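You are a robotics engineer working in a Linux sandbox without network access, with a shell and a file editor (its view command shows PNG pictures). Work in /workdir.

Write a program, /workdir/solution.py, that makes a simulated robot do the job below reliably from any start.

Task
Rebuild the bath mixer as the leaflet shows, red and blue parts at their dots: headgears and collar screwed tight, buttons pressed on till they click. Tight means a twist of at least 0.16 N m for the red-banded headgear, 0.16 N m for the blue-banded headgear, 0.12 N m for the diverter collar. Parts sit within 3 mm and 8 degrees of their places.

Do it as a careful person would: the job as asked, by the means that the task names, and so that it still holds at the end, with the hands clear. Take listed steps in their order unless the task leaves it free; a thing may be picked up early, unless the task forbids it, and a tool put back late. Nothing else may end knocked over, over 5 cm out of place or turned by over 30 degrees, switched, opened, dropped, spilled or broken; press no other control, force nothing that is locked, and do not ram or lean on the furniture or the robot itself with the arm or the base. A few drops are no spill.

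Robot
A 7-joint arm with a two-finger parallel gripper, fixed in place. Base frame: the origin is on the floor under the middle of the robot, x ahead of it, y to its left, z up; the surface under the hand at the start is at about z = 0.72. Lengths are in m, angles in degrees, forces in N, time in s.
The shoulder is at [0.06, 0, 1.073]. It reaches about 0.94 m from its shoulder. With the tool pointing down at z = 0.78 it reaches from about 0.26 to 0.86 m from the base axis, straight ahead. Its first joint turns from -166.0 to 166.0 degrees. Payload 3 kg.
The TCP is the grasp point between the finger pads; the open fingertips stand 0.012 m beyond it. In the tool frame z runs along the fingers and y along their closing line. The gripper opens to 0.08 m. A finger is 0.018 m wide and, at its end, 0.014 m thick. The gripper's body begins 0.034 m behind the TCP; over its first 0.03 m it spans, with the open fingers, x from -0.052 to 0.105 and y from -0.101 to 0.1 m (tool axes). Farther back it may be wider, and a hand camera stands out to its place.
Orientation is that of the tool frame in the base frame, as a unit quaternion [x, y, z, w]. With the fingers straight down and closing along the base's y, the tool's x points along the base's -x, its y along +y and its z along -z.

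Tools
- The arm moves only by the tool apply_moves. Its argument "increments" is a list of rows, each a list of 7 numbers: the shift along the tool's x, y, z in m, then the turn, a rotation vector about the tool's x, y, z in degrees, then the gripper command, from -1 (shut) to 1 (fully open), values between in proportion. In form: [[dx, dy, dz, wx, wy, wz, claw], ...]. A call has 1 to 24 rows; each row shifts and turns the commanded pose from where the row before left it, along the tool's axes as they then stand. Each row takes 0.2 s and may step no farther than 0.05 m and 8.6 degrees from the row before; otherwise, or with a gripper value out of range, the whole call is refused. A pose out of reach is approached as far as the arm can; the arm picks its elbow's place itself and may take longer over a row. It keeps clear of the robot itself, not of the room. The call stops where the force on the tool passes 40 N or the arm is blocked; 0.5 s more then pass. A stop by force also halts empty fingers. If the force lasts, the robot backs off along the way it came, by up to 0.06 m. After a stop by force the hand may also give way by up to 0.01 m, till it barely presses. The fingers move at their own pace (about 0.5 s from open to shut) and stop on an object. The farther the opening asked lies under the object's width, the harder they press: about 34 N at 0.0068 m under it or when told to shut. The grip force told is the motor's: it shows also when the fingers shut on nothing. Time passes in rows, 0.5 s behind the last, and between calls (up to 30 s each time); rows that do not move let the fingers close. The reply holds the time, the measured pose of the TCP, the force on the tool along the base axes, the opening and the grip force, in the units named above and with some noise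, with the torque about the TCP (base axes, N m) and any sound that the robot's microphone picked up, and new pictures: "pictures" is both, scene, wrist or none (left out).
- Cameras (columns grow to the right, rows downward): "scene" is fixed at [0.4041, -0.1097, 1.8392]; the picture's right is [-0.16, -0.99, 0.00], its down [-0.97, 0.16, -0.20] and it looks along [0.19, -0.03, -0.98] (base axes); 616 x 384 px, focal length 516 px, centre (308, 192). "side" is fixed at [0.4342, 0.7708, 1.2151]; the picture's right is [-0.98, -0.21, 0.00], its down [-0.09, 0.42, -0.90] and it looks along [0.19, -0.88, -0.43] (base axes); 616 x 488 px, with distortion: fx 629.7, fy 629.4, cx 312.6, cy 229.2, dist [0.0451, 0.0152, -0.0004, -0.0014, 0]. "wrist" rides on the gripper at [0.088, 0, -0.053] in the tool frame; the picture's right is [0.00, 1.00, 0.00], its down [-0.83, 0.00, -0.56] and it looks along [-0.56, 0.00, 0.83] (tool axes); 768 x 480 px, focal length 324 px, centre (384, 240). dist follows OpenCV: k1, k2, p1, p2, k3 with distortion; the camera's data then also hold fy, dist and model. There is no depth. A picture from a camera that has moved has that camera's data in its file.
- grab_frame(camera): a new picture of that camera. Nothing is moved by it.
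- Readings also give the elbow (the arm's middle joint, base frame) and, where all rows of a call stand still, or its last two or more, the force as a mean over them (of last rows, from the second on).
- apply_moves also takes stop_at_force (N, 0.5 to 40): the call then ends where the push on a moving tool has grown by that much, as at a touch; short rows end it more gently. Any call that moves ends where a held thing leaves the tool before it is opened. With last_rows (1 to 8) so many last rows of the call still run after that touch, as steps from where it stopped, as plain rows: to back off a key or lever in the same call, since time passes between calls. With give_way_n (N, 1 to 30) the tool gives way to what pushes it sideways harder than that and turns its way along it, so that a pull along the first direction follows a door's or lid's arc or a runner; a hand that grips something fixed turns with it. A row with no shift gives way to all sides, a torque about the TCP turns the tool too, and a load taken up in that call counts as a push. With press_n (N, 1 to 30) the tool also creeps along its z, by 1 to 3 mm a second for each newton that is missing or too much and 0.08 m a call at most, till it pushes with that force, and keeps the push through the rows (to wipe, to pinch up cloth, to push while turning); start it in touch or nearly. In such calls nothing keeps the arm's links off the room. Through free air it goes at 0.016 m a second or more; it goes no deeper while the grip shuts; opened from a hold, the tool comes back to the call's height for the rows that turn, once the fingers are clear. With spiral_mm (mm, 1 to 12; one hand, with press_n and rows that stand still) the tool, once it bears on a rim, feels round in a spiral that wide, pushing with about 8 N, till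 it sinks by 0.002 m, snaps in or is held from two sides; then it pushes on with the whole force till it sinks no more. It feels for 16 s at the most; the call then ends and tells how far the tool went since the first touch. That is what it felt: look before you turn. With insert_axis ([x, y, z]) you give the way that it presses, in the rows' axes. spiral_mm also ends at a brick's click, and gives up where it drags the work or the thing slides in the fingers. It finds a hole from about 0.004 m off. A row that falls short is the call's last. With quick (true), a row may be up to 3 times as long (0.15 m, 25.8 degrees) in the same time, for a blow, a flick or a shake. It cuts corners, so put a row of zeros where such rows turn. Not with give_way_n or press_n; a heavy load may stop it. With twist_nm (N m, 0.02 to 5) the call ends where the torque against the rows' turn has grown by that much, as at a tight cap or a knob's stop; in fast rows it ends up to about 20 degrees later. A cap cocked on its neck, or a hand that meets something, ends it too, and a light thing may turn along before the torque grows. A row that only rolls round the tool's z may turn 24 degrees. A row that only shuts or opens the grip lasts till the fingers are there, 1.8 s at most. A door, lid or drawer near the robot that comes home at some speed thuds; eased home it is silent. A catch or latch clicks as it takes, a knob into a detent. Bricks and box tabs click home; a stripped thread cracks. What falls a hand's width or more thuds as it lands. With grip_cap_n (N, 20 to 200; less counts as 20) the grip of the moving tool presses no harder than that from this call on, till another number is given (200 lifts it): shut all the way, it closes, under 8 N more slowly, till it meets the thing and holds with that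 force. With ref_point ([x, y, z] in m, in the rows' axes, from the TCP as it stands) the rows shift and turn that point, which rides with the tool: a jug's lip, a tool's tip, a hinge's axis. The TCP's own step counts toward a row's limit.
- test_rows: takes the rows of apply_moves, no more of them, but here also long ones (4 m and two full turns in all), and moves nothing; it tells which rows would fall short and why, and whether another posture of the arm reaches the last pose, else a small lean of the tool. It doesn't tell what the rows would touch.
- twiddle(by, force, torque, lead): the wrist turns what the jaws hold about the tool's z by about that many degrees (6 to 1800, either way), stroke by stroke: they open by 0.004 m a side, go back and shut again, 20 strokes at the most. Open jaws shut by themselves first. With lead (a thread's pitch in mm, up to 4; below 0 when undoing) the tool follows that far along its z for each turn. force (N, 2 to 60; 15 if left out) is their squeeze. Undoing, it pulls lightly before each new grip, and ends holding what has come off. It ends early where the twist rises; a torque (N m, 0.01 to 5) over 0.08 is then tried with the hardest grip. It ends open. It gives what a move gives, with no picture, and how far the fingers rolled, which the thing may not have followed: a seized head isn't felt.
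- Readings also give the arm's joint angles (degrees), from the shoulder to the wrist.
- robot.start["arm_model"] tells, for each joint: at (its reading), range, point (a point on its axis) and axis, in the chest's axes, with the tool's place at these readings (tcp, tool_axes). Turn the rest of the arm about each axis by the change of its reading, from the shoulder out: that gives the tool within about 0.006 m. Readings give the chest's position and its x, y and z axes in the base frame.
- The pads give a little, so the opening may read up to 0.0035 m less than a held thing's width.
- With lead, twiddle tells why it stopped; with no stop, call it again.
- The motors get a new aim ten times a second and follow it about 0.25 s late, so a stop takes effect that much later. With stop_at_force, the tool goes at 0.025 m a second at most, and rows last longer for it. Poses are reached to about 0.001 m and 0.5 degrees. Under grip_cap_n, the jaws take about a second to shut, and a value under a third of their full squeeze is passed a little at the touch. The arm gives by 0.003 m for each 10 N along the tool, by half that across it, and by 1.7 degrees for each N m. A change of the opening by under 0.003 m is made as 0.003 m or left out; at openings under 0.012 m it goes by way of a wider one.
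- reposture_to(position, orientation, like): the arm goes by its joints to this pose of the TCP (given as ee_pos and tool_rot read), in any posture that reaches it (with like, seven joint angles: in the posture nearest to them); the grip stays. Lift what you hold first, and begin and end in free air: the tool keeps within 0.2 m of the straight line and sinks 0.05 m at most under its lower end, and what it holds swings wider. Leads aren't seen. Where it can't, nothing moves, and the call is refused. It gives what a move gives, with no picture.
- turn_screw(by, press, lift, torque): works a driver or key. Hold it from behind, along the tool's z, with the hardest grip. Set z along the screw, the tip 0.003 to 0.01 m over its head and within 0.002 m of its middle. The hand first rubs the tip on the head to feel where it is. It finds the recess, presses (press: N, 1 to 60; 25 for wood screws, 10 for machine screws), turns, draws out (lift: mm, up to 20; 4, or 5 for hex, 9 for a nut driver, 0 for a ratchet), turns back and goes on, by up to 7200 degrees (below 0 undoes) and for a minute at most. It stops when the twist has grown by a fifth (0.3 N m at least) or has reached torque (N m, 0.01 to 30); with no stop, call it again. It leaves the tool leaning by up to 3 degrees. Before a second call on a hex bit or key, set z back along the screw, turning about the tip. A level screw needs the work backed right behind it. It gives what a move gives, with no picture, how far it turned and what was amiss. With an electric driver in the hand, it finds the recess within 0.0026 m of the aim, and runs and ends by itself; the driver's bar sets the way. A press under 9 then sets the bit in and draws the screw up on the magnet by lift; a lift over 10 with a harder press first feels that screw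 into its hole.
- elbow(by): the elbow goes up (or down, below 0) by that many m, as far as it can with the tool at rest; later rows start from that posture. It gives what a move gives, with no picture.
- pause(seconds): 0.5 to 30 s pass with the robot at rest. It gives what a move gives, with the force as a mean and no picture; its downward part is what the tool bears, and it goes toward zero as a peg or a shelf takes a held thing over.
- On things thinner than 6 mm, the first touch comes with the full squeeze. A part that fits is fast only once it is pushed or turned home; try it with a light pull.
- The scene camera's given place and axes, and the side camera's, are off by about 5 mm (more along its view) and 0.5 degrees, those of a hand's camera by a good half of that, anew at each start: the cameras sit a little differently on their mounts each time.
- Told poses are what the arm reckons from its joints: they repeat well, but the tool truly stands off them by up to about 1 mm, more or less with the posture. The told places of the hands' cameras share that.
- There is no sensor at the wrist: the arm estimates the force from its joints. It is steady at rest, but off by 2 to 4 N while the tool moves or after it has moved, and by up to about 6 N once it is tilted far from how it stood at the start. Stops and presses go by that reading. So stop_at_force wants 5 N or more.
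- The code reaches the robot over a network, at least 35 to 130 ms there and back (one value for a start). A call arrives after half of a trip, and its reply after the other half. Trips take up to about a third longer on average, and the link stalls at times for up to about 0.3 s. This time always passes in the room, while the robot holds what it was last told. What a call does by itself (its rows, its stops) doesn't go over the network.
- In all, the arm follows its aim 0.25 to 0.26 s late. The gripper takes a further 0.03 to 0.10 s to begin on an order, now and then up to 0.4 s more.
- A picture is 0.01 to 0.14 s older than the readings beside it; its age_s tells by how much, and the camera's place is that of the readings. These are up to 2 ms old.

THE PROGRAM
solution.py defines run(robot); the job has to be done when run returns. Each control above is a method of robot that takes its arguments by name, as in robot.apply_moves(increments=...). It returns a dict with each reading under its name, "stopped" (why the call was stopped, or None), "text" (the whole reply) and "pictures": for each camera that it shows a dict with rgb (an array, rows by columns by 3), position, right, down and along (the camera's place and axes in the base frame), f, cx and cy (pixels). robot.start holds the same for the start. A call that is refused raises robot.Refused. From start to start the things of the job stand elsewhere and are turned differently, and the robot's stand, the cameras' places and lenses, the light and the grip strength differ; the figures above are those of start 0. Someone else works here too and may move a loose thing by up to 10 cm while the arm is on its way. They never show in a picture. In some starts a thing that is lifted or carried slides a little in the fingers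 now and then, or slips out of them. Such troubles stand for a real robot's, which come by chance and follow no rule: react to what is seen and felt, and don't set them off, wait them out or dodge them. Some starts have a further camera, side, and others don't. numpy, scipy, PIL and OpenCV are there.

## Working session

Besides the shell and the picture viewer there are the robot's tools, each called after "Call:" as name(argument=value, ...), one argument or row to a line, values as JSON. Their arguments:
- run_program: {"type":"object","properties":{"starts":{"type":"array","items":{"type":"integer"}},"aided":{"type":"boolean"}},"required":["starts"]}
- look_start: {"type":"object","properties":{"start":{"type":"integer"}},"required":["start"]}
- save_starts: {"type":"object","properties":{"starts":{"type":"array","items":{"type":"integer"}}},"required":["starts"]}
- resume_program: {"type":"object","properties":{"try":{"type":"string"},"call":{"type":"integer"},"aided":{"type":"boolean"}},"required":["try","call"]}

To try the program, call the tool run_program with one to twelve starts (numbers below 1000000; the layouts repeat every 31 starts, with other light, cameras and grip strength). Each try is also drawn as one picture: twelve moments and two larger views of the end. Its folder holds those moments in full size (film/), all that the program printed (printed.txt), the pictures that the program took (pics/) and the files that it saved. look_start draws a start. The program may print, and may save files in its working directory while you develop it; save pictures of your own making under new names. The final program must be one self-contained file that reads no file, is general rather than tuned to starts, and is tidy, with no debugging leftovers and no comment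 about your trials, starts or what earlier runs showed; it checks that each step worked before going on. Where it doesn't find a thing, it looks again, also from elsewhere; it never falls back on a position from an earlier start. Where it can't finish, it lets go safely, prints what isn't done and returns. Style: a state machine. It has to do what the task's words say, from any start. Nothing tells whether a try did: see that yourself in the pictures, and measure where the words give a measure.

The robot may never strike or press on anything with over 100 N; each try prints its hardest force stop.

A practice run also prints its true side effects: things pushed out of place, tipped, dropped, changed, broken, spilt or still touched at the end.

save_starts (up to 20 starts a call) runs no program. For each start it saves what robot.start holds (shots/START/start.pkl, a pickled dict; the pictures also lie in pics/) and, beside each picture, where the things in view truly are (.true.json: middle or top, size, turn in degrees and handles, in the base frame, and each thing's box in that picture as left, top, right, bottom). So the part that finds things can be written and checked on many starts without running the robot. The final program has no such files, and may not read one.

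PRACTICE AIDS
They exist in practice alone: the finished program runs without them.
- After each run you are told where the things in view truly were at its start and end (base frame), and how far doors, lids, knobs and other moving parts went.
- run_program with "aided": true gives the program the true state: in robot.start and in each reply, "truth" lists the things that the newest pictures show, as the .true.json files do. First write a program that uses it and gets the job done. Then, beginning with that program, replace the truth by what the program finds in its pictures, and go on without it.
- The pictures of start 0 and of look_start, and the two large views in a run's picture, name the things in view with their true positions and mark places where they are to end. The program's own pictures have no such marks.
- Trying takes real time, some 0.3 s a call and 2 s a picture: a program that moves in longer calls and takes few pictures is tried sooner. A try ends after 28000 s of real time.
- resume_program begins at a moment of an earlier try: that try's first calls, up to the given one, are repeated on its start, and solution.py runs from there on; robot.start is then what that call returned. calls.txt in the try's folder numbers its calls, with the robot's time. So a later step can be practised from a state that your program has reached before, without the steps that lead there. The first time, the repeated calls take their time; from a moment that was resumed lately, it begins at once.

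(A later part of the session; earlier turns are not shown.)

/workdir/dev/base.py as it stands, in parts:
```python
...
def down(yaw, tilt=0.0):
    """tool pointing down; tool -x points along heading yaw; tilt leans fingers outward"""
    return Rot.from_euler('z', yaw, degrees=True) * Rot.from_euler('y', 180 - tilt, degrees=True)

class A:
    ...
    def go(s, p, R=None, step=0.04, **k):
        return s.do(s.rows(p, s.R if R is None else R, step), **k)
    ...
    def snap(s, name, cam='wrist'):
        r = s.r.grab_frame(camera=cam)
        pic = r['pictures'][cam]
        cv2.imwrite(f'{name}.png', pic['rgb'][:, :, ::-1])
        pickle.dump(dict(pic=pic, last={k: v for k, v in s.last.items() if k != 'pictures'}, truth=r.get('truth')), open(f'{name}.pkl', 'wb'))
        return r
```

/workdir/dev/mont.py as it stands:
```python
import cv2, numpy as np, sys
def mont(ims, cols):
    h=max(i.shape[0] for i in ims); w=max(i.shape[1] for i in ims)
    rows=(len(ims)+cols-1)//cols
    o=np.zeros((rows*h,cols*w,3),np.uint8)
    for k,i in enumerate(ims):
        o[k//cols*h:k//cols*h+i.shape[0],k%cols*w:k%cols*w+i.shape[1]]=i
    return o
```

```bash
cd /workdir; ls runs/004_start0 runs/004_start0/*/; head -c 6000 runs/004_start0/printed.txt | tail -c 3000; cat runs/004_start0/calls.txt | head
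```

```text
runs/004_start0:
a0.pkl
a0.png
a1.pkl
a1.png
a2.pkl
a2.png
a3.pkl
a3.png
a4.pkl
a4.png
a5.pkl
a5.png
b0.pkl
b0.png
b1.pkl
b1.png
b2.pkl
b2.png
b3.pkl
b3.png
b4.pkl
b4.png
calls.txt
film
film.png
pics
printed.txt
solution.py

runs/004_start0/film/:
00_0s.png
01_0s.png
02_7s.png
03_7s.png
04_12s.png
05_12s.png
06_18s.png
07_18s.png
08_23s.png
09_23s.png
10_24s.png
11_24s.png

runs/004_start0/pics/:
000_scene.json
000_scene.png
000_side.json
000_side.png
000_wrist.json
000_wrist.png
002_wrist.json
002_wrist.png
005_wrist.json
005_wrist.png
007_wrist.json
007_wrist.png
009_wrist.json
009_wrist.png
012_wrist.json
012_wrist.png
014_wrist.json
014_wrist.png
016_wrist.json
016_wrist.png
019_wrist.json
019_wrist.png
021_wrist.json
021_wrist.png
024_wrist.json
024_wrist.png
026_wrist.json
026_wrist.png
991, 1.0005]
tool_rot: [0.0, 1.0, 0.0, 0.0]
wrist_force: [-0.7, 0.7, 0.4]
torque: [-0.08, -0.05, 0.05]
width: 0.0801
grip_force: 0.0
joint angles: [14.0, -3.4, -25.4, 133.4, -1.9, 49.7, -10.1]
elbow: [0.1228, -0.021, 1.3931]
joints allow a turn about the tool's z of: [130.0, -200.0]
chest position: [0.0001, 0.0001, 1.0728]
chest axes: [[1.0, 0.0, 0.0], [0.0, 1.0, 0.0], [0.0, 0.0, 1.0]]
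dict_keys(['stopped', 'text', 'taken', 'truth', 'pictures']) taken
 t 6.5 [0.7401, -0.3602, 0.9804] [0.086, 0.993, -0.006, 0.086] F [0.1, 1.0, -1.0] T [-0.19, 0.04, 0.03] w 0.0801 g 0.1 stop None {'joint angles': [-10.1, 43.3, -26.3, 74.5, 24.9, 58.0, -30.6], "joints allow a turn about the tool's z of": [160.0, -190.0]}
 t 8.6 [0.7995, -0.3018, 0.9302] [0.086, 0.988, -0.013, 0.13] F [-0.8, 1.4, 0.6] T [-0.25, -0.01, 0.04] w 0.0801 g 0.0 stop None {'joint angles': [-6.8, 49.7, -23.2, 71.9, 27.0, 48.5, -25.9], "joints allow a turn about the tool's z of": [150.0, -210.0]}
 t 10.1 [0.7793, -0.4499, 0.9292] [0.087, 0.988, -0.012, 0.129] F [-0.4, -1.1, 0.0] T [0.12, 0.03, 0.05] w 0.0801 g 0.0 stop None {'joint angles': [-25.2, 67.0, -20.2, 38.8, 26.8, 63.2, -30.8], "joints allow a turn about the tool's z of": [150.0, -180.0]}
 t 11.9 [0.761, -0.2995, 0.8596] [0.087, 0.988, -0.012, 0.131] F [-2.1, -0.6, 0.7] T [0.02, -0.11, 0.04] w 0.0801 g 0.0 stop None {'joint angles': [-6.3, 48.6, -21.4, 84.8, 30.9, 37.1, -31.7], "joints allow a turn about the tool's z of": [160.0, -220.0]}
 t 14.3 [0.7605, -0.4491, 0.8607] [0.085, 0.988, -0.012, 0.131] F [-1.0, 0.0, -1.4] T [-0.06, -0.18, 0.06] w 0.0801 g 0.0 stop None {'joint angles': [-23.3, 64.7, -19.4, 53.6, 29.1, 51.8, -35.8], "joints allow a turn about the tool's z of": [160.0, -190.0]}
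 t 15.7 [0.6598, -0.3705, 0.8998] [0.002, 1.0, 0.004, 0.004] F [-1.5, -0.7, 0.4] T [0.15, -0.21, 0.06] w 0.0801 g 0.0 stop None {'joint angles': [-11.0, 41.3, -26.1, 88.1, 21.3, 55.4, -43.3], "joints allow a turn about the tool's z of": [180.0, -200.0]}
 t 18.0 [0.6598, -0.0794, 0.8999] [0.001, 1.0, -0.002, -0.004] F [0.3, -0.9, 0.2] T [0.09, -0.1, 0.07] w 0.0801 g 0.1 stop None {'joint angles': [16.5, 24.8, -25.1, 114.3, 14.4, 44.3, -16.9], "joints allow a turn about the tool's z of": [160.0, -240.0]}
 t 21.0 [0.66, 0.2095, 0.8996] [-0.003, 1.0, 0.001, 0.001] F [-1.3, -0.6, 0.5] T [-0.03, -0.19, 0.04] w 0.0801 g 0.1 stop None {'joint angles': [36.2, 28.1, -18.3, 107.7, 12.0, 46.0, 11.2], "joints allow a turn about the tool's z of": [130.0, -260.0]}
 t 23.0 [0.6993, 0.2103, 0.8299] [0.002, 1.0, -0.001, -0.001] F [-1.6, -0.2, -0.6] T [0.03, -0.23, 0.06] w 0.0801 g 0.1 stop None {'joint angles': [33.3, 41.1, -17.0, 97.5, 16.1, 44.0, 8.8], "joints allow a turn about the tool's z of": [130.0, -250.0]}
 t 24.2 [0.6197, 0.2102, 0.8295] [0.002, 1.0, 0.0, -0.001] F [-0.4, -0.3, -0.6] T [-0.03, -0.04, 0.06] w 0.0801 g 0.0 stop None {'joint angles': [37.9, 30.7, -17.3, 116.2, 15.2, 35.3, 10.6], "joints allow a turn about the tool's z of": [130.0, -260.0]}
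1 3.3 s apply_moves
2 3.4 s grab_frame
3 6.5 s apply_moves
4 6.6 s grab_frame
5 8.6 s apply_moves
6 8.6 s grab_frame
7 10.1 s apply_moves
8 10.2 s grab_frame
9 11.9 s apply_moves
10 12.0 s grab_frame
```

View /workdir/runs/004_start0/film.png

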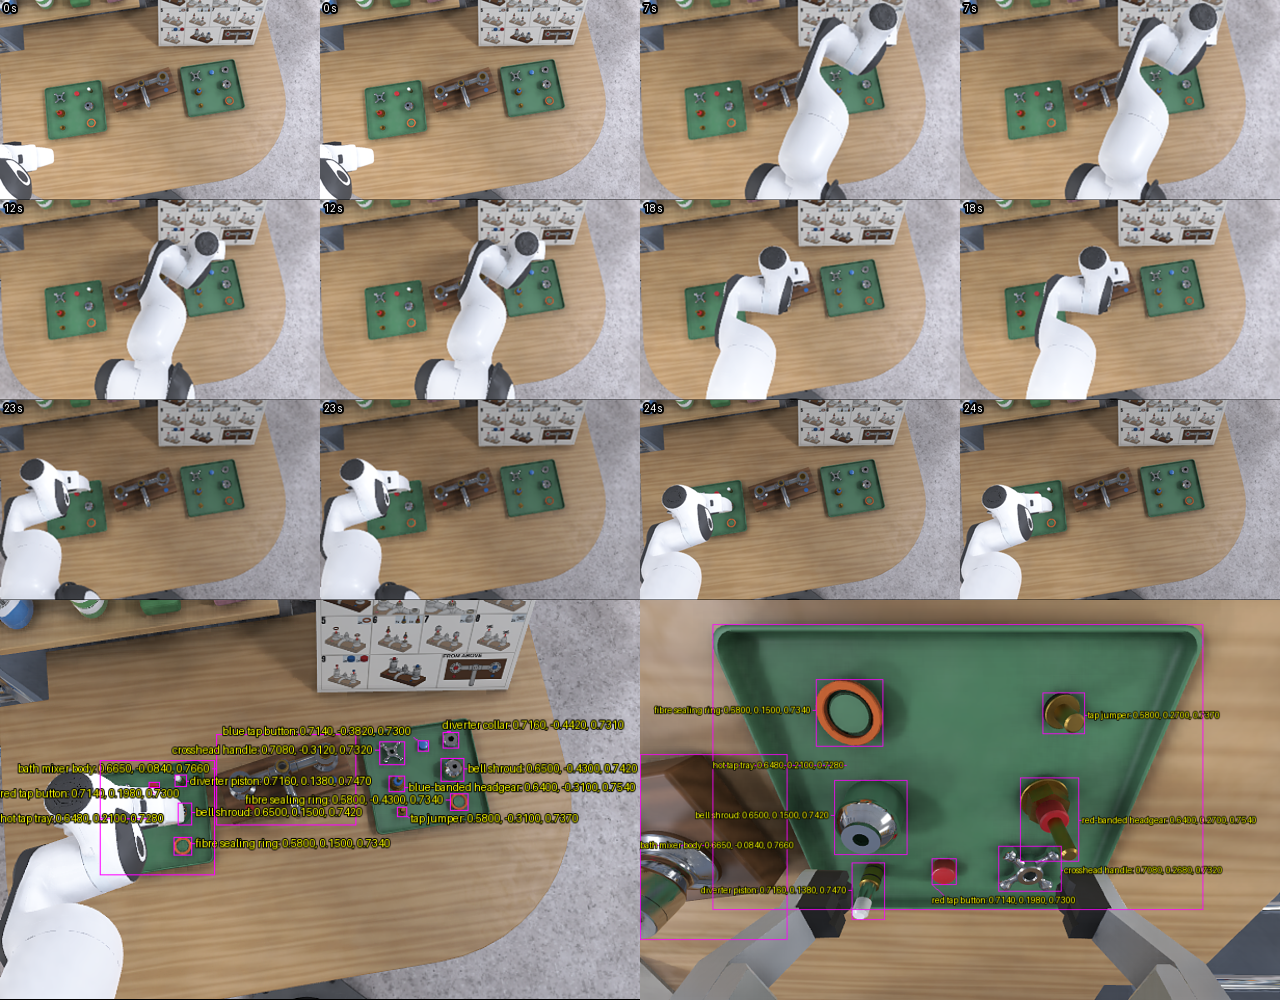

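```bash
cd /workdir; python3 -c "
import sys; sys.path.insert(0,'dev')
from mont import *
ims=[cv2.imread(f'runs/004_start0/{s}.png')[::-1,::-1] for s in ['a0','a1','a2','a3','a4','a5']]
cv2.imwrite('tmp/m1.png',mont(ims,2))
ims=[cv2.imread(f'runs/004_start0/{s}.png')[::-1,::-1] for s in ['b0','b1','b2','b3']]
cv2.imwrite('tmp/m2.png',mont(ims,2))"
```

```text
(no output)
```

View /workdir/tmp/m1.png

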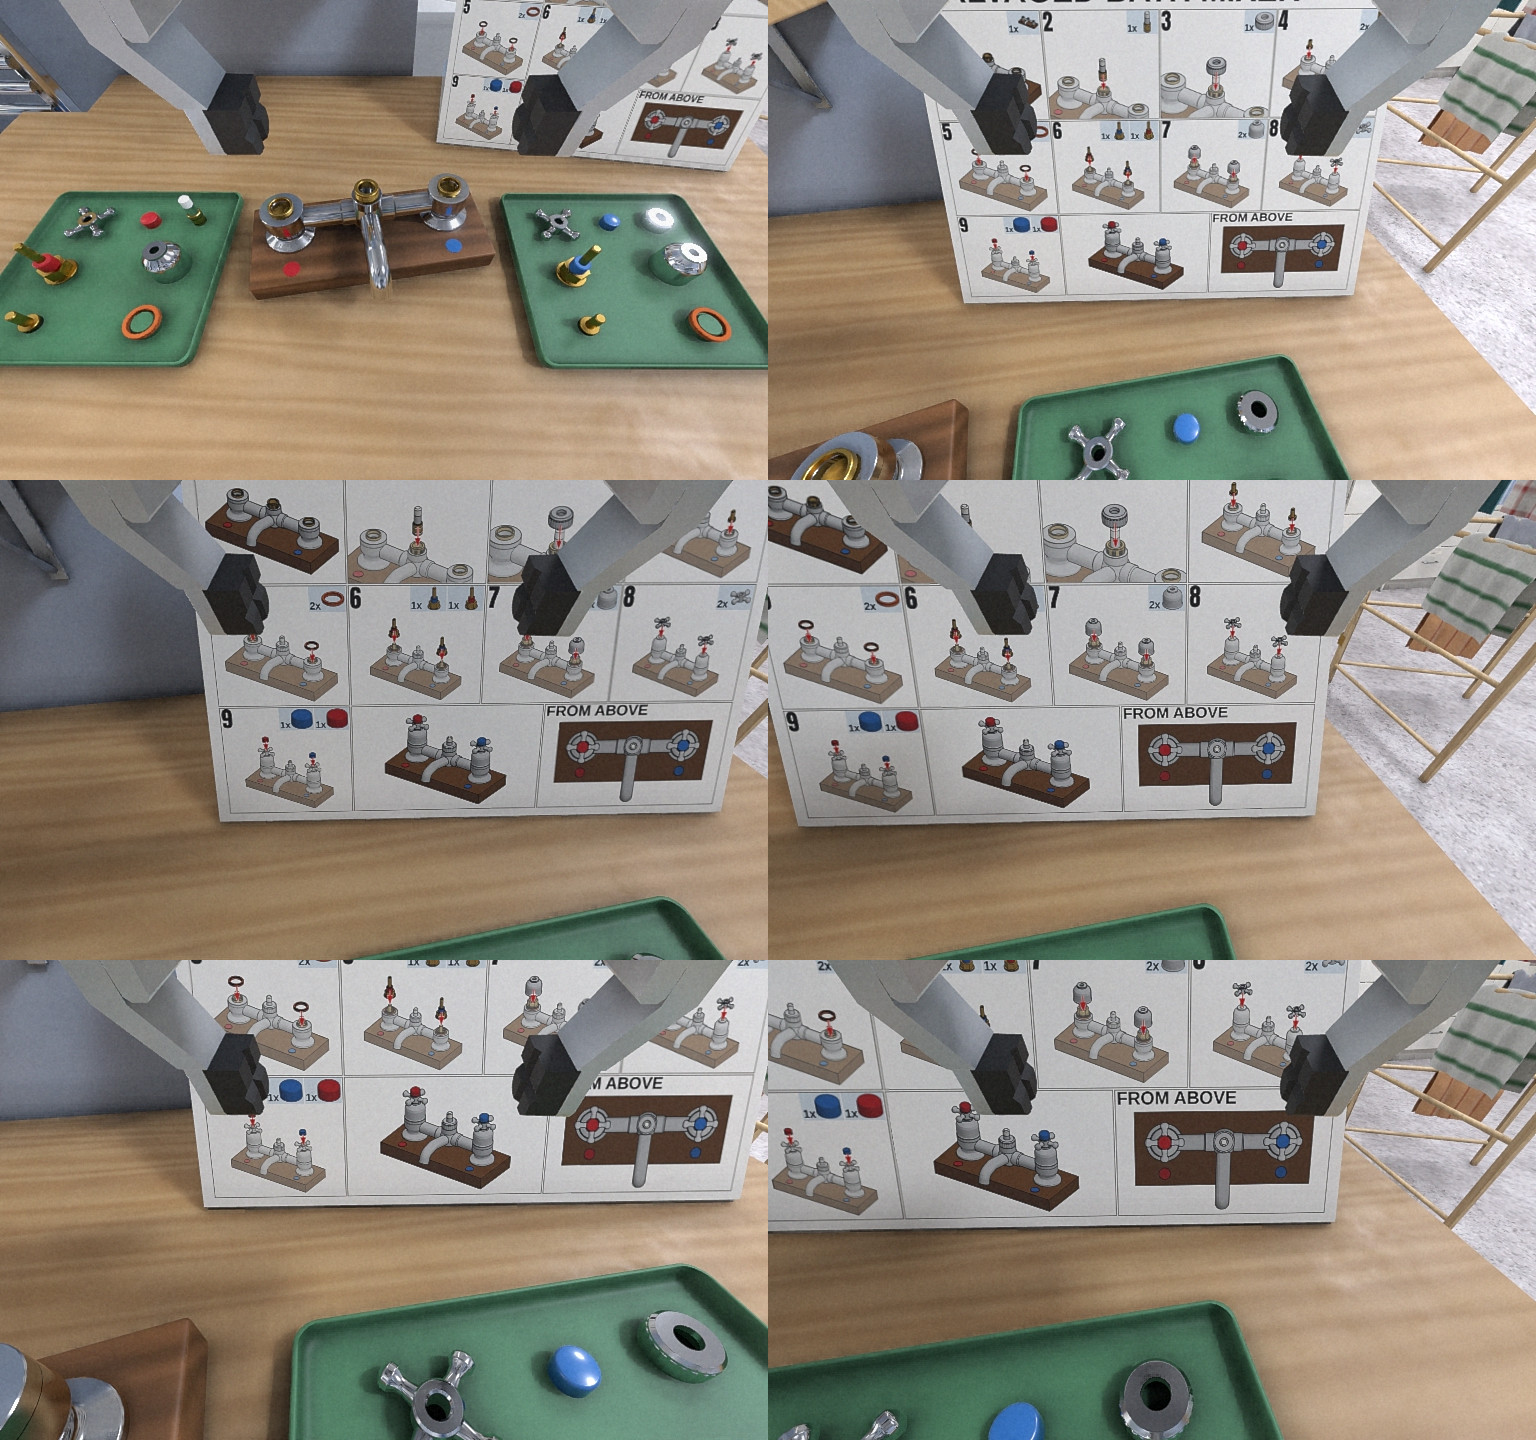

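View /workdir/tmp/m2.png

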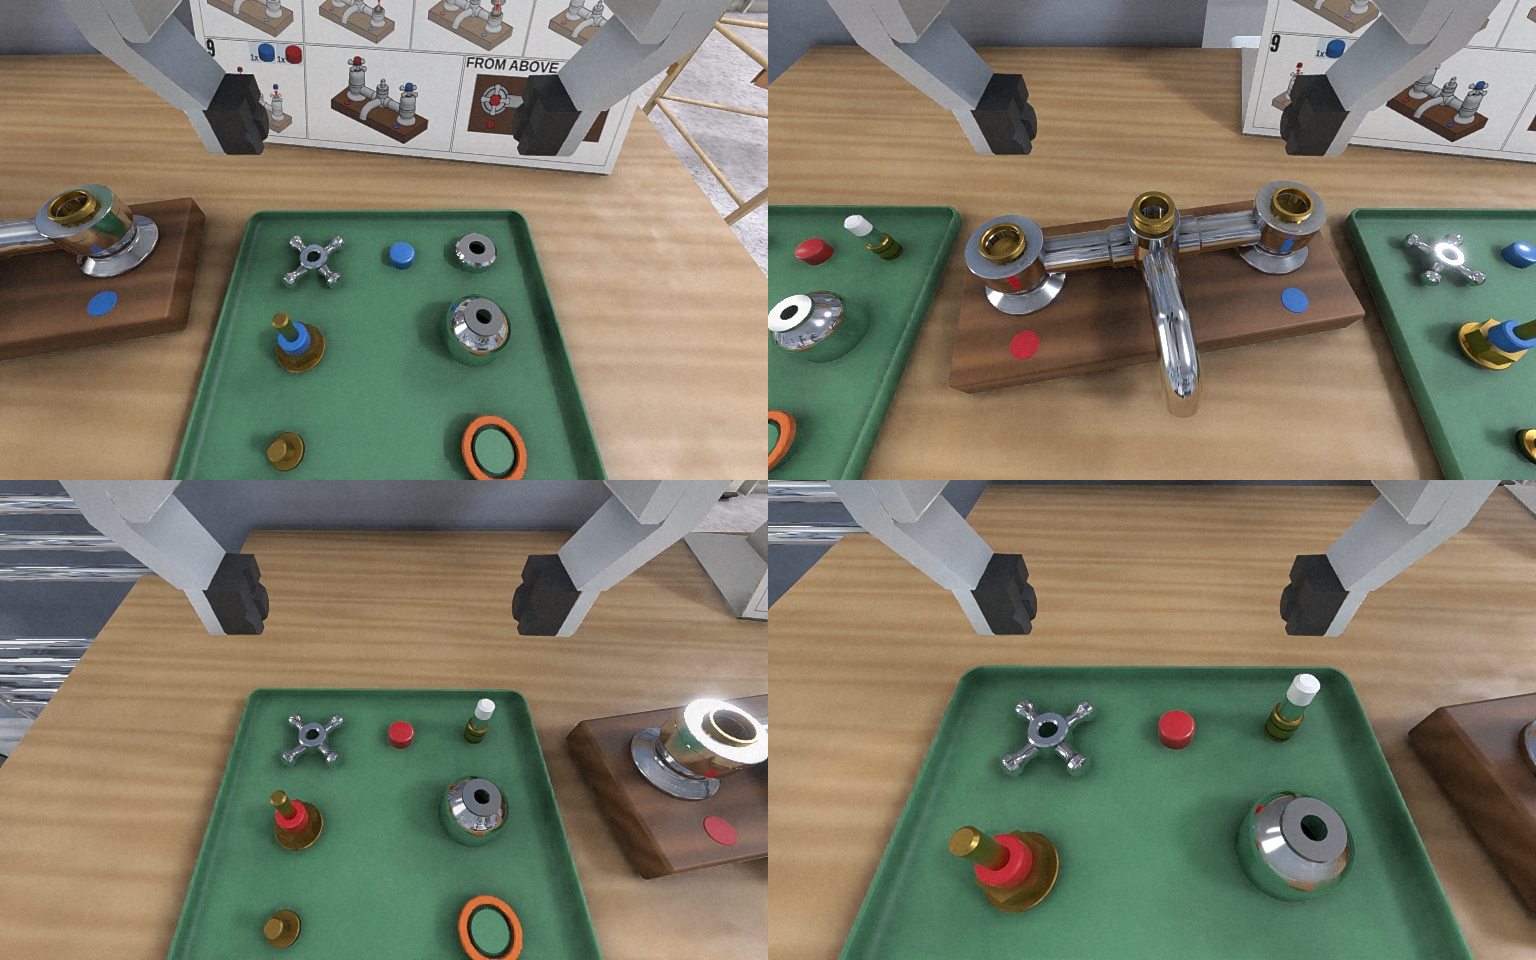

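```bash
cd /workdir; cat > dev/ex2.py <<'E'
CAM = np.array([0.088, 0, -0.053]); LOOK = np.array([-0.5623, 0, 0.8269])
def view(a, name, target, dist, yaw, tilt, up=0.0):
    R = down(yaw, tilt)
    look = R.apply(Rot.from_euler('y', up, degrees=True).apply(LOOK))
    p = np.array(target) - look * dist - R.apply(CAM)
    print(name, p)
    a.go(p, R); a.snap(name)
def run(robot):
    a = A(robot)
    a.go([0.55, -0.1, 1.0], down(0))
    # leaflet, top row
    for i, (x, y, z) in enumerate([(0.90, -0.33, 1.0), (0.88, -0.42, 1.0)]):
        a.go([x - 0.02, y, z], down(-10, 30)); a.snap(f'l{i}')
    a.go([0.82, -0.44, 0.88], down(-10, 25)); a.snap('l2')
    a.go([0.84, -0.30, 0.88], down(-10, 25)); a.snap('l3')
    a.go([0.62, -0.1, 0.95], down(0))
    y = np.radians(10)
    c = np.array([0.665, -0.084, 0.8]) + 0.035 * np.array([np.cos(y), np.sin(y), 0])
    ax = np.array([-np.sin(y), np.cos(y), 0])
    for i, k in enumerate([0.09, 0, -0.09]):
        a.go(c + k * ax + [0, 0, 0.05], down(10)); a.snap(f'c{i}')
    for i, k in enumerate([0.09, 0, -0.09]):
        a.go(c + k * ax + [0.03, 0, 0.10], down(10, -30)); a.snap(f'd{i}')
    a.go([0.55, -0.1, 0.95], down(0))
    # low views
    a.go([0.60, -0.09, 0.90], down(10, 35)); a.snap('e0')
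    a.go([0.58, 0.21, 0.90], down(0, 35))
    a.go([0.58, 0.21, 0.84], down(0, 35)); a.snap('e1')
    a.go([0.68, 0.21, 0.86], down(0, 35)); a.snap('e2')
    a.go([0.68, 0.21, 0.9], down(0, 0))
    for i, (x, y, z) in enumerate([(0.58, 0.27, 0.775), (0.58, 0.15, 0.765), (0.64, 0.27, 0.805), (0.716, 0.138, 0.79), (0.708, 0.268, 0.77), (0.714, 0.198, 0.77), (0.65, 0.15, 0.79), (0.716, -0.442, 0.77)]):
        a.go([x, y, 0.88], down(0)); a.go([x, y, z]); a.snap(f'f{i}'); a.go([x, y, 0.88])
E
cat dev/base.py dev/ex2.py > solution.py
```

```text
(no output)
```

Call:
run_program(
  starts=[0],
  aided=true,
)

```text
start 0: the program ran to its end; ended at 60 s after 63 calls; force stops 0; side effects: none; picture: runs/005_start0/film.png
truly, at the start (base frame, m): bath mixer body middle [0.665, -0.084, 0.766], turned -80.0 degrees; tap jumper middle [0.58, 0.27, 0.737], turned -90.0 degrees; fibre sealing ring middle [0.58, 0.15, 0.734], turned -90.0 degrees; bell shroud middle [0.65, 0.15, 0.742], turned -90.0 degrees; crosshead handle middle [0.708, 0.268, 0.732], turned -45.0 degrees; tap jumper middle [0.58, -0.31, 0.737], turned -90.0 degrees; fibre sealing ring middle [0.58, -0.43, 0.734], turned -90.0 degrees; bell shroud middle [0.65, -0.43, 0.742], turned -90.0 degrees; crosshead handle middle [0.708, -0.312, 0.732], turned -45.0 degrees; diverter piston middle [0.716, 0.138, 0.747], turned -90.0 degrees; red-banded headgear middle [0.64, 0.27, 0.754], turned -90.0 degrees; red tap button middle [0.714, 0.198, 0.73], turned -90.0 degrees; blue-banded headgear middle [0.64, -0.31, 0.754], turned -90.0 degrees; blue tap button middle [0.714, -0.382, 0.73], turned -90.0 degrees; diverter collar middle [0.716, -0.442, 0.731], turned -90.0 degrees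; hot tap tray middle [0.648, 0.21, 0.728], turned -90.0 degrees
truly, at the end (base frame, m): bath mixer body middle [0.665, -0.084, 0.766], turned -80.0 degrees; tap jumper middle [0.58, 0.27, 0.737], turned -90.0 degrees; fibre sealing ring middle [0.58, 0.15, 0.734], turned -90.0 degrees; bell shroud middle [0.65, 0.15, 0.742], turned -90.0 degrees; crosshead handle middle [0.708, 0.268, 0.732], turned -45.0 degrees; tap jumper middle [0.58, -0.31, 0.737], turned -90.0 degrees; fibre sealing ring middle [0.58, -0.43, 0.734], turned -90.0 degrees; bell shroud middle [0.65, -0.43, 0.742], turned -90.0 degrees; crosshead handle middle [0.708, -0.312, 0.732], turned -45.0 degrees; diverter piston middle [0.716, 0.138, 0.747], turned -90.0 degrees; red-banded headgear middle [0.64, 0.27, 0.754], turned -90.0 degrees; red tap button middle [0.714, 0.198, 0.73], turned -90.0 degrees; blue-banded headgear middle [0.64, -0.31, 0.754], turned -90.0 degrees; blue tap button middle [0.714, -0.382, 0.73], turned -90.0 degrees; diverter collar middle [0.716, -0.442, 0.731], turned -90.0 degrees; cold tap tray middle [0.648, -0.37, 0.728], turned -90.0 degrees
.8129] [-0.002, 0.982, 0.021, 0.187] F [-0.6, -0.5, -1.7] T [0.03, -0.07, 0.03] w 0.0801 g 0.0 stop None {'joint angles': [16.8, 52.6, 5.8, 74.6, 162.6, -32.8, -147.9], 'out of reach, approached as far as the arm can': 'row 1 (row 1: joint 5, 6 at its end (1 is at the shoulder); short by 0.019 m and 1.0 degrees)', "joints allow a turn about the tool's z of": [260.0, -60.0]}
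 t 53.0 [0.6806, 0.1913, 0.8142] [-0.002, 0.983, 0.022, 0.183] F [-0.7, 0.2, 0.6] T [-0.14, 0.03, 0.01] w 0.0801 g 0.0 stop None {'joint angles': [16.2, 52.3, 6.3, 75.0, 162.7, -33.1, -148.2], 'out of reach, approached as far as the arm can': 'row 1 (row 1: joint 5, 6 at its end (1 is at the shoulder); short by 0.026 m and 7.0 degrees)', "joints allow a turn about the tool's z of": [260.0, -60.0]}
 t 54.1 [0.6496, 0.1502, 0.7893] [-0.003, 0.982, 0.024, 0.185] F [-1.3, 0.9, 0.7] T [-0.01, -0.11, 0.08] w 0.0801 g 0.0 stop None {'joint angles': [10.3, 46.9, 11.2, 90.4, 151.3, -24.4, -139.5], "joints allow a turn about the tool's z of": [270.0, -100.0]}
 t 55.6 [0.6499, 0.1503, 0.8808] [-0.003, 0.982, 0.024, 0.185] F [-2.0, 1.2, 0.2] T [-0.13, -0.24, -0.04] w 0.0801 g 0.1 stop None {'joint angles': [7.7, 38.5, 13.4, 90.0, 158.0, -32.6, -147.1], "joints allow a turn about the tool's z of": [270.0, -60.0]}
 t 56.5 [0.6544, 0.1009, 0.8795] [-0.004, 0.984, 0.021, 0.176] F [-0.7, -0.5, 1.4] T [-0.06, -0.12, 0.06] w 0.0801 g 0.1 stop None {'joint angles': [2.5, 38.1, 12.4, 90.4, 163.2, -32.7, -156.9], 'out of reach, approached as far as the arm can': 'row 2 (row 2: joint 5, 6 at its end (1 is at the shoulder); short by 0.03 m and 2.0 degrees)', "joints allow a turn about the tool's z of": [270.0, -60.0]}
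 t 59.1 [0.6767, -0.1018, 0.8367] [-0.004, 0.983, 0.023, 0.18] F [-0.6, -0.5, 0.5] T [0.02, -0.09, 0.11] w 0.0801 g 0.0 stop None {'joint angles': [-25.7, 47.8, 21.8, 82.7, 163.8, -32.6, -181.8], 'out of reach, approached as far as the arm can': 'row 6 (row 6: joint 5, 6 at its end (1 is at the shoulder); short by 0.03 m and 0.0 degrees)', "joints allow a turn about the tool's z of": [300.0, -30.0]}
 t 60.1 [0.6772, -0.1128, 0.8372] [-0.005, 0.983, 0.022, 0.184] F [-0.7, -0.6, 1.0] T [0.05, 0.01, 0.06] w 0.0801 g 0.0 stop None {'joint angles': [-27.2, 48.2, 22.6, 82.3, 163.3, -32.5, -182.7], 'out of reach, approached as far as the arm can': 'row 1 (row 1: joint 5, 6 at its end (1 is at the shoulder); short by 0.027 m and 0.0 degrees)', "joints allow a turn about the tool's z of": [300.0, -30.0]}
```

```bash
cd /workdir; cut -c1-330 runs/005_start0/printed.txt | head -20; python3 -c "
import sys; sys.path.insert(0,'dev')
from mont import *
ims=[cv2.imread(f'runs/005_start0/{s}.png')[::-1,::-1] for s in ['l0','l1','l2','l3']]
cv2.imwrite('tmp/m1.png',mont(ims,2))
ims=[cv2.imread(f'runs/005_start0/{s}.png')[::-1,::-1] for s in ['c0','c1','c2','d0','d1','e0','e1','e2']]
cv2.imwrite('tmp/m2.png',mont(ims,2))"
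```

```text
 t 3.3 [0.55, -0.099, 1.0007] [0.0, 1.0, 0.0, 0.0] F [-0.8, 0.2, 0.5] T [-0.06, -0.1, 0.03] w 0.0801 g 0.0 stop None {'joint angles': [14.0, -3.4, -25.3, 133.3, -1.9, 49.7, -10.1], "joints allow a turn about the tool's z of": [130.0, -200.0]}
 t 7.3 [0.8796, -0.3308, 0.9993] [0.082, 0.963, -0.023, 0.256] F [-1.1, 1.7, -0.9] T [-0.21, -0.11, -0.02] w 0.0801 g 0.2 stop None {'joint angles': [-14.2, 61.3, -19.3, 44.9, 29.4, 47.9, -24.2], "joints allow a turn about the tool's z of": [150.0, -200.0]}
 t 8.8 [0.8667, -0.383, 0.9996] [0.085, 0.962, -0.023, 0.259] F [-1.3, 1.0, -1.1] T [-0.2, -0.12, 0.06] w 0.0801 g 0.1 stop None {'joint angles': [-22.8, 71.0, -14.6, 26.1, 25.3, 55.6, -23.2], 'out of reach, approached as far as the arm can': 'row 2 (row 2: the arm is stretched; short by 0.008 m and 0.0 degrees)', "joints allow 
 t 10.4 [0.8203, -0.4391, 0.8797] [0.084, 0.972, -0.019, 0.217] F [-0.2, -0.8, 1.0] T [0.1, 0.1, 0.07] w 0.0801 g 0.0 stop None {'joint angles': [-28.8, 72.8, -6.5, 37.3, 19.6, 47.5, -29.9], "joints allow a turn about the tool's z of": [150.0, -190.0]}
 t 11.9 [0.8401, -0.3002, 0.8808] [0.088, 0.973, -0.02, 0.215] F [-2.4, -0.2, 0.0] T [-0.06, -0.16, -0.02] w 0.0801 g 0.0 stop None {'joint angles': [-16.0, 56.1, -7.9, 68.4, 19.3, 32.3, -22.9], "joints allow a turn about the tool's z of": [150.0, -210.0]}
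 t 14.1 [0.6191, -0.1012, 0.9504] [0.001, 1.0, 0.002, 0.002] F [-0.5, -0.1, -0.4] T [0.07, -0.07, 0.05] w 0.0801 g 0.0 stop None {'joint angles': [1.8, 12.3, -12.4, 122.0, 3.9, 45.9, -13.0], "joints allow a turn about the tool's z of": [160.0, -200.0]}
 t 15.7 [0.684, 0.0115, 0.8496] [-0.089, 0.996, 0.001, -0.004] F [-2.2, -1.0, 0.4] T [0.06, -0.3, 0.03] w 0.0801 g 0.0 stop None {'joint angles': [6.6, 30.6, -5.8, 110.4, 4.8, 39.6, -12.4], "joints allow a turn about the tool's z of": [160.0, -230.0]}
 t 17.0 [0.699, -0.0783, 0.8511] [-0.09, 0.996, 0.001, 0.002] F [-1.3, -0.1, 0.3] T [-0.15, -0.02, -0.03] w 0.0801 g 0.1 stop None {'joint angles': [0.7, 33.3, -8.3, 105.9, 7.1, 41.2, -21.8], "joints allow a turn about the tool's z of": [170.0, -220.0]}
 t 18.2 [0.7149, -0.1667, 0.8499] [-0.086, 0.996, -0.002, 0.0] F [0.2, -1.0, 1.1] T [-0.05, 0.09, 0.1] w 0.0801 g 0.0 stop None {'joint angles': [-6.3, 38.2, -9.0, 97.5, 7.7, 44.8, -28.7], "joints allow a turn about the tool's z of": [170.0, -210.0]}
 t 19.8 [0.7142, 0.0103, 0.9003] [-0.081, 0.963, -0.023, -0.256] F [-1.2, -2.6, -0.9] T [0.15, -0.06, -0.14] w 0.0801 g 0.1 stop None {'joint angles': [7.0, 50.9, -7.9, 64.2, 1.4, 94.7, -9.4], "joints allow a turn about the tool's z of": [140.0, -210.0]}
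 t 21.1 [0.7297, -0.0771, 0.8998] [-0.087, 0.962, -0.021, -0.26] F [-1.4, -0.1, -1.6] T [-0.02, 0.1, 0.05] w 0.0801 g 0.0 stop None {'joint angles': [0.7, 56.9, -9.3, 53.9, -0.3, 98.7, -16.8], "joints allow a turn about the tool's z of": [140.0, -200.0]}
 t 22.5 [0.7414, -0.1529, 0.8999] [-0.086, 0.962, -0.022, -0.259] F [-0.6, 0.6, -1.0] T [0.0, 0.06, 0.07] w 0.0801 g 0.0 stop None {'joint angles': [-6.1, 71.7, -11.6, 27.1, -0.1, 109.7, -22.9], 'out of reach, approached as far as the arm can': 'row 3 (row 3: the arm is stretched; short by 0.014 m and 0.0 degrees)', "joints allo
 t 25.0 [0.55, -0.0986, 0.9499] [0.003, 1.0, -0.001, 0.0] F [-1.5, 0.9, 0.5] T [-0.01, -0.14, 0.0] w 0.0801 g 0.0 stop None {'joint angles': [2.7, 1.9, -14.1, 136.0, 0.6, 42.1, -11.5], "joints allow a turn about the tool's z of": [130.0, -190.0]}
 t 26.8 [0.6005, -0.0901, 0.9001] [-0.085, 0.949, 0.026, 0.301] F [-1.1, -0.8, -0.2] T [-0.04, -0.16, 0.16] w 0.0801 g 0.0 stop None {'joint angles': [-13.9, 13.6, 10.9, 133.2, 97.8, 5.6, -110.5], "joints allow a turn about the tool's z of": [230.0, -100.0]}
 t 29.1 [0.5806, 0.2108, 0.9004] [0.004, 0.954, -0.002, 0.299] F [-0.8, -0.7, -0.2] T [-0.14, -0.14, 0.08] w 0.0801 g 0.0 stop None {'joint angles': [58.9, 27.5, -27.9, 114.2, 147.9, -14.9, -113.5], "joints allow a turn about the tool's z of": [250.0, -140.0]}
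 t 30.2 [0.5801, 0.2091, 0.8396] [-0.002, 0.954, 0.003, 0.3] F [-0.1, -0.6, 0.4] T [0.03, -0.06, 0.16] w 0.0801 g 0.1 stop None {'joint angles': [66.0, 36.4, -33.4, 117.4, 138.5, -5.2, -97.1], "joints allow a turn about the tool's z of": [240.0, -180.0]}
 t 31.7 [0.6793, 0.2105, 0.8603] [-0.003, 0.954, 0.0, 0.3] F [-1.6, 0.3, 0.4] T [-0.06, -0.17, -0.02] w 0.0801 g 0.1 stop None {'joint angles': [31.1, 41.0, -2.4, 93.5, 133.3, -20.5, -110.0], "joints allow a turn about the tool's z of": [250.0, -120.0]}
 t 32.8 [0.6796, 0.2106, 0.8699] [-0.001, 0.973, -0.002, 0.233] F [-0.4, -0.1, -0.5] T [-0.05, -0.15, 0.1] w 0.0801 g 0.1 stop None {'joint angles': [21.2, 45.2, 5.9, 80.5, 151.2, -32.8, -134.2], 'out of reach, approached as far as the arm can': 'row 2 (row 2: joint 6 at its end (1 is at the shoulder); short by 0.006 m and 6.0 d
 t 33.6 [0.67, 0.2146, 0.8697] [0.0, 0.975, 0.001, 0.221] F [-1.4, -1.4, -0.4] T [0.15, -0.26, 0.17] w 0.0801 g 0.1 stop None {'joint angles': [25.6, 44.6, -1.4, 80.5, 162.6, -32.7, -142.3], 'out of reach, approached as far as the arm can': 'row 1 (row 1: joint 5, 6 at its end (1 is at the shoulder); short by 0.019 m and 5.0 deg
 t 35.2 [0.5796, 0.2697, 0.7754] [0.0, 0.975, 0.001, 0.221] F [-0.4, -0.5, 1.1] T [-0.07, -0.12, 0.09] w 0.0801 g 0.0 stop None {'joint angles': [42.8, 45.6, -6.0, 98.7, 143.1, -19.3, -107.3], "joints allow a turn about the tool's z of": [240.0, -130.0]}
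```

View /workdir/tmp/m1.png

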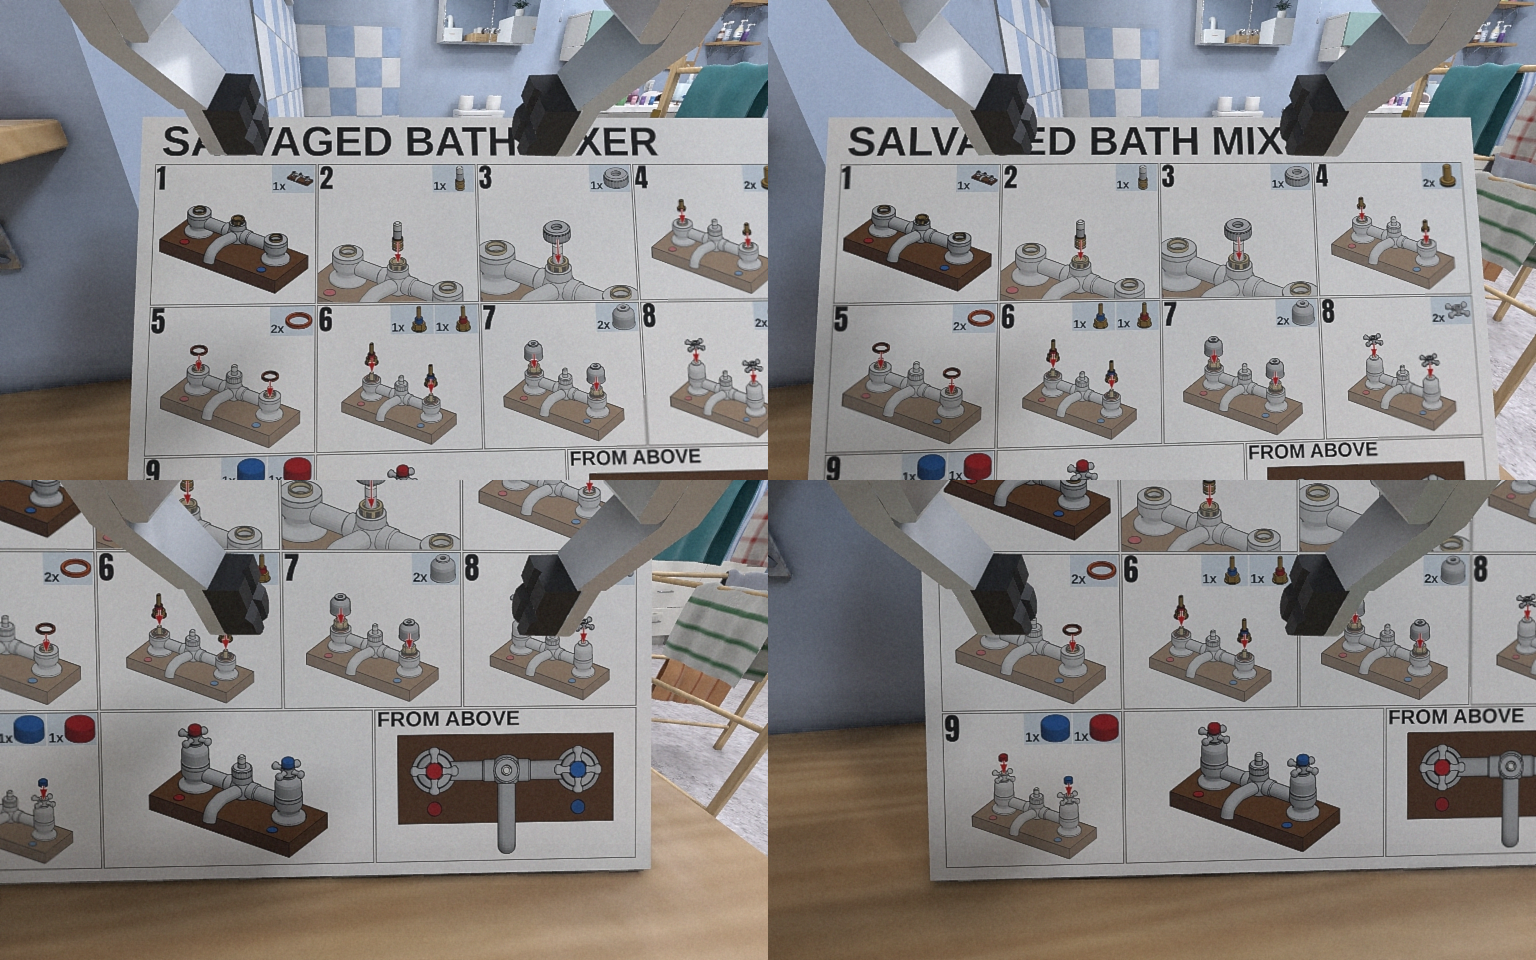

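View /workdir/tmp/m2.png

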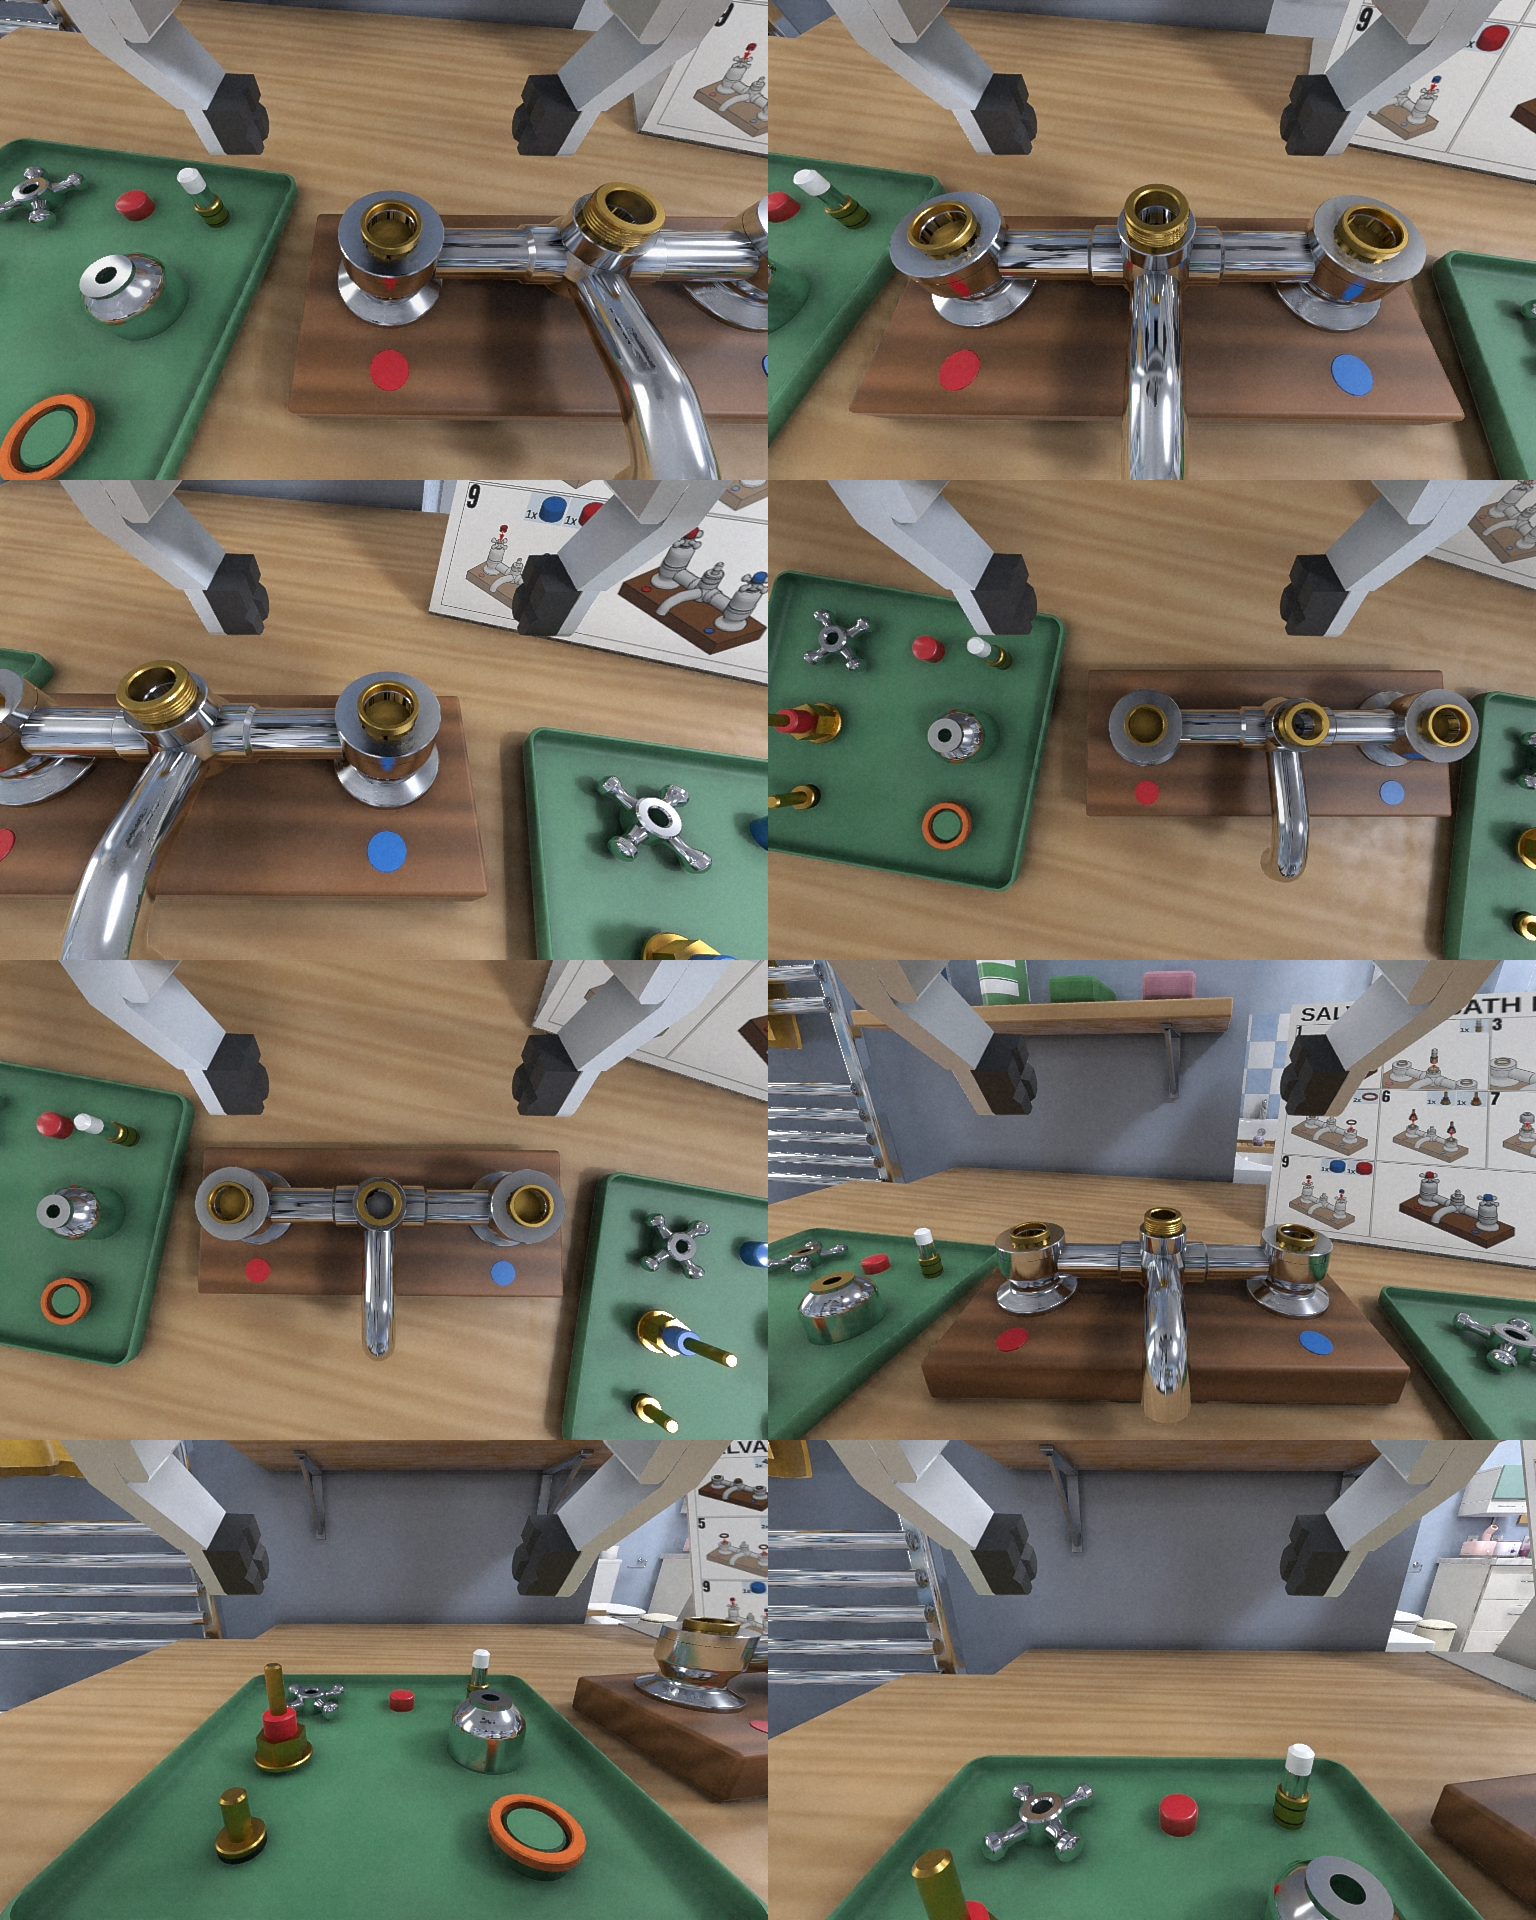

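```bash
cd /workdir; python3 -c "
import sys; sys.path.insert(0,'dev')
from mont import *
def crop(n,x,y,w,h,k):
    im=cv2.imread(f'runs/005_start0/{n}.png')[::-1,::-1]
    return cv2.resize(im[y:y+h,x:x+w],None,fx=k,fy=k,interpolation=cv2.INTER_CUBIC)
ims=[crop('e1',200,215,160,220,3.5),crop('e1',440,195,160,250,3.2),crop('e0',200,235,260,140,3),crop('c0',320,170,140,170,4.5),crop('c1',320,170,140,130,4.5),crop('l2',120,220,220,160,3.5)]
cv2.imwrite('tmp/m1.png',mont(ims,3))"
```

```text
(no output)
```

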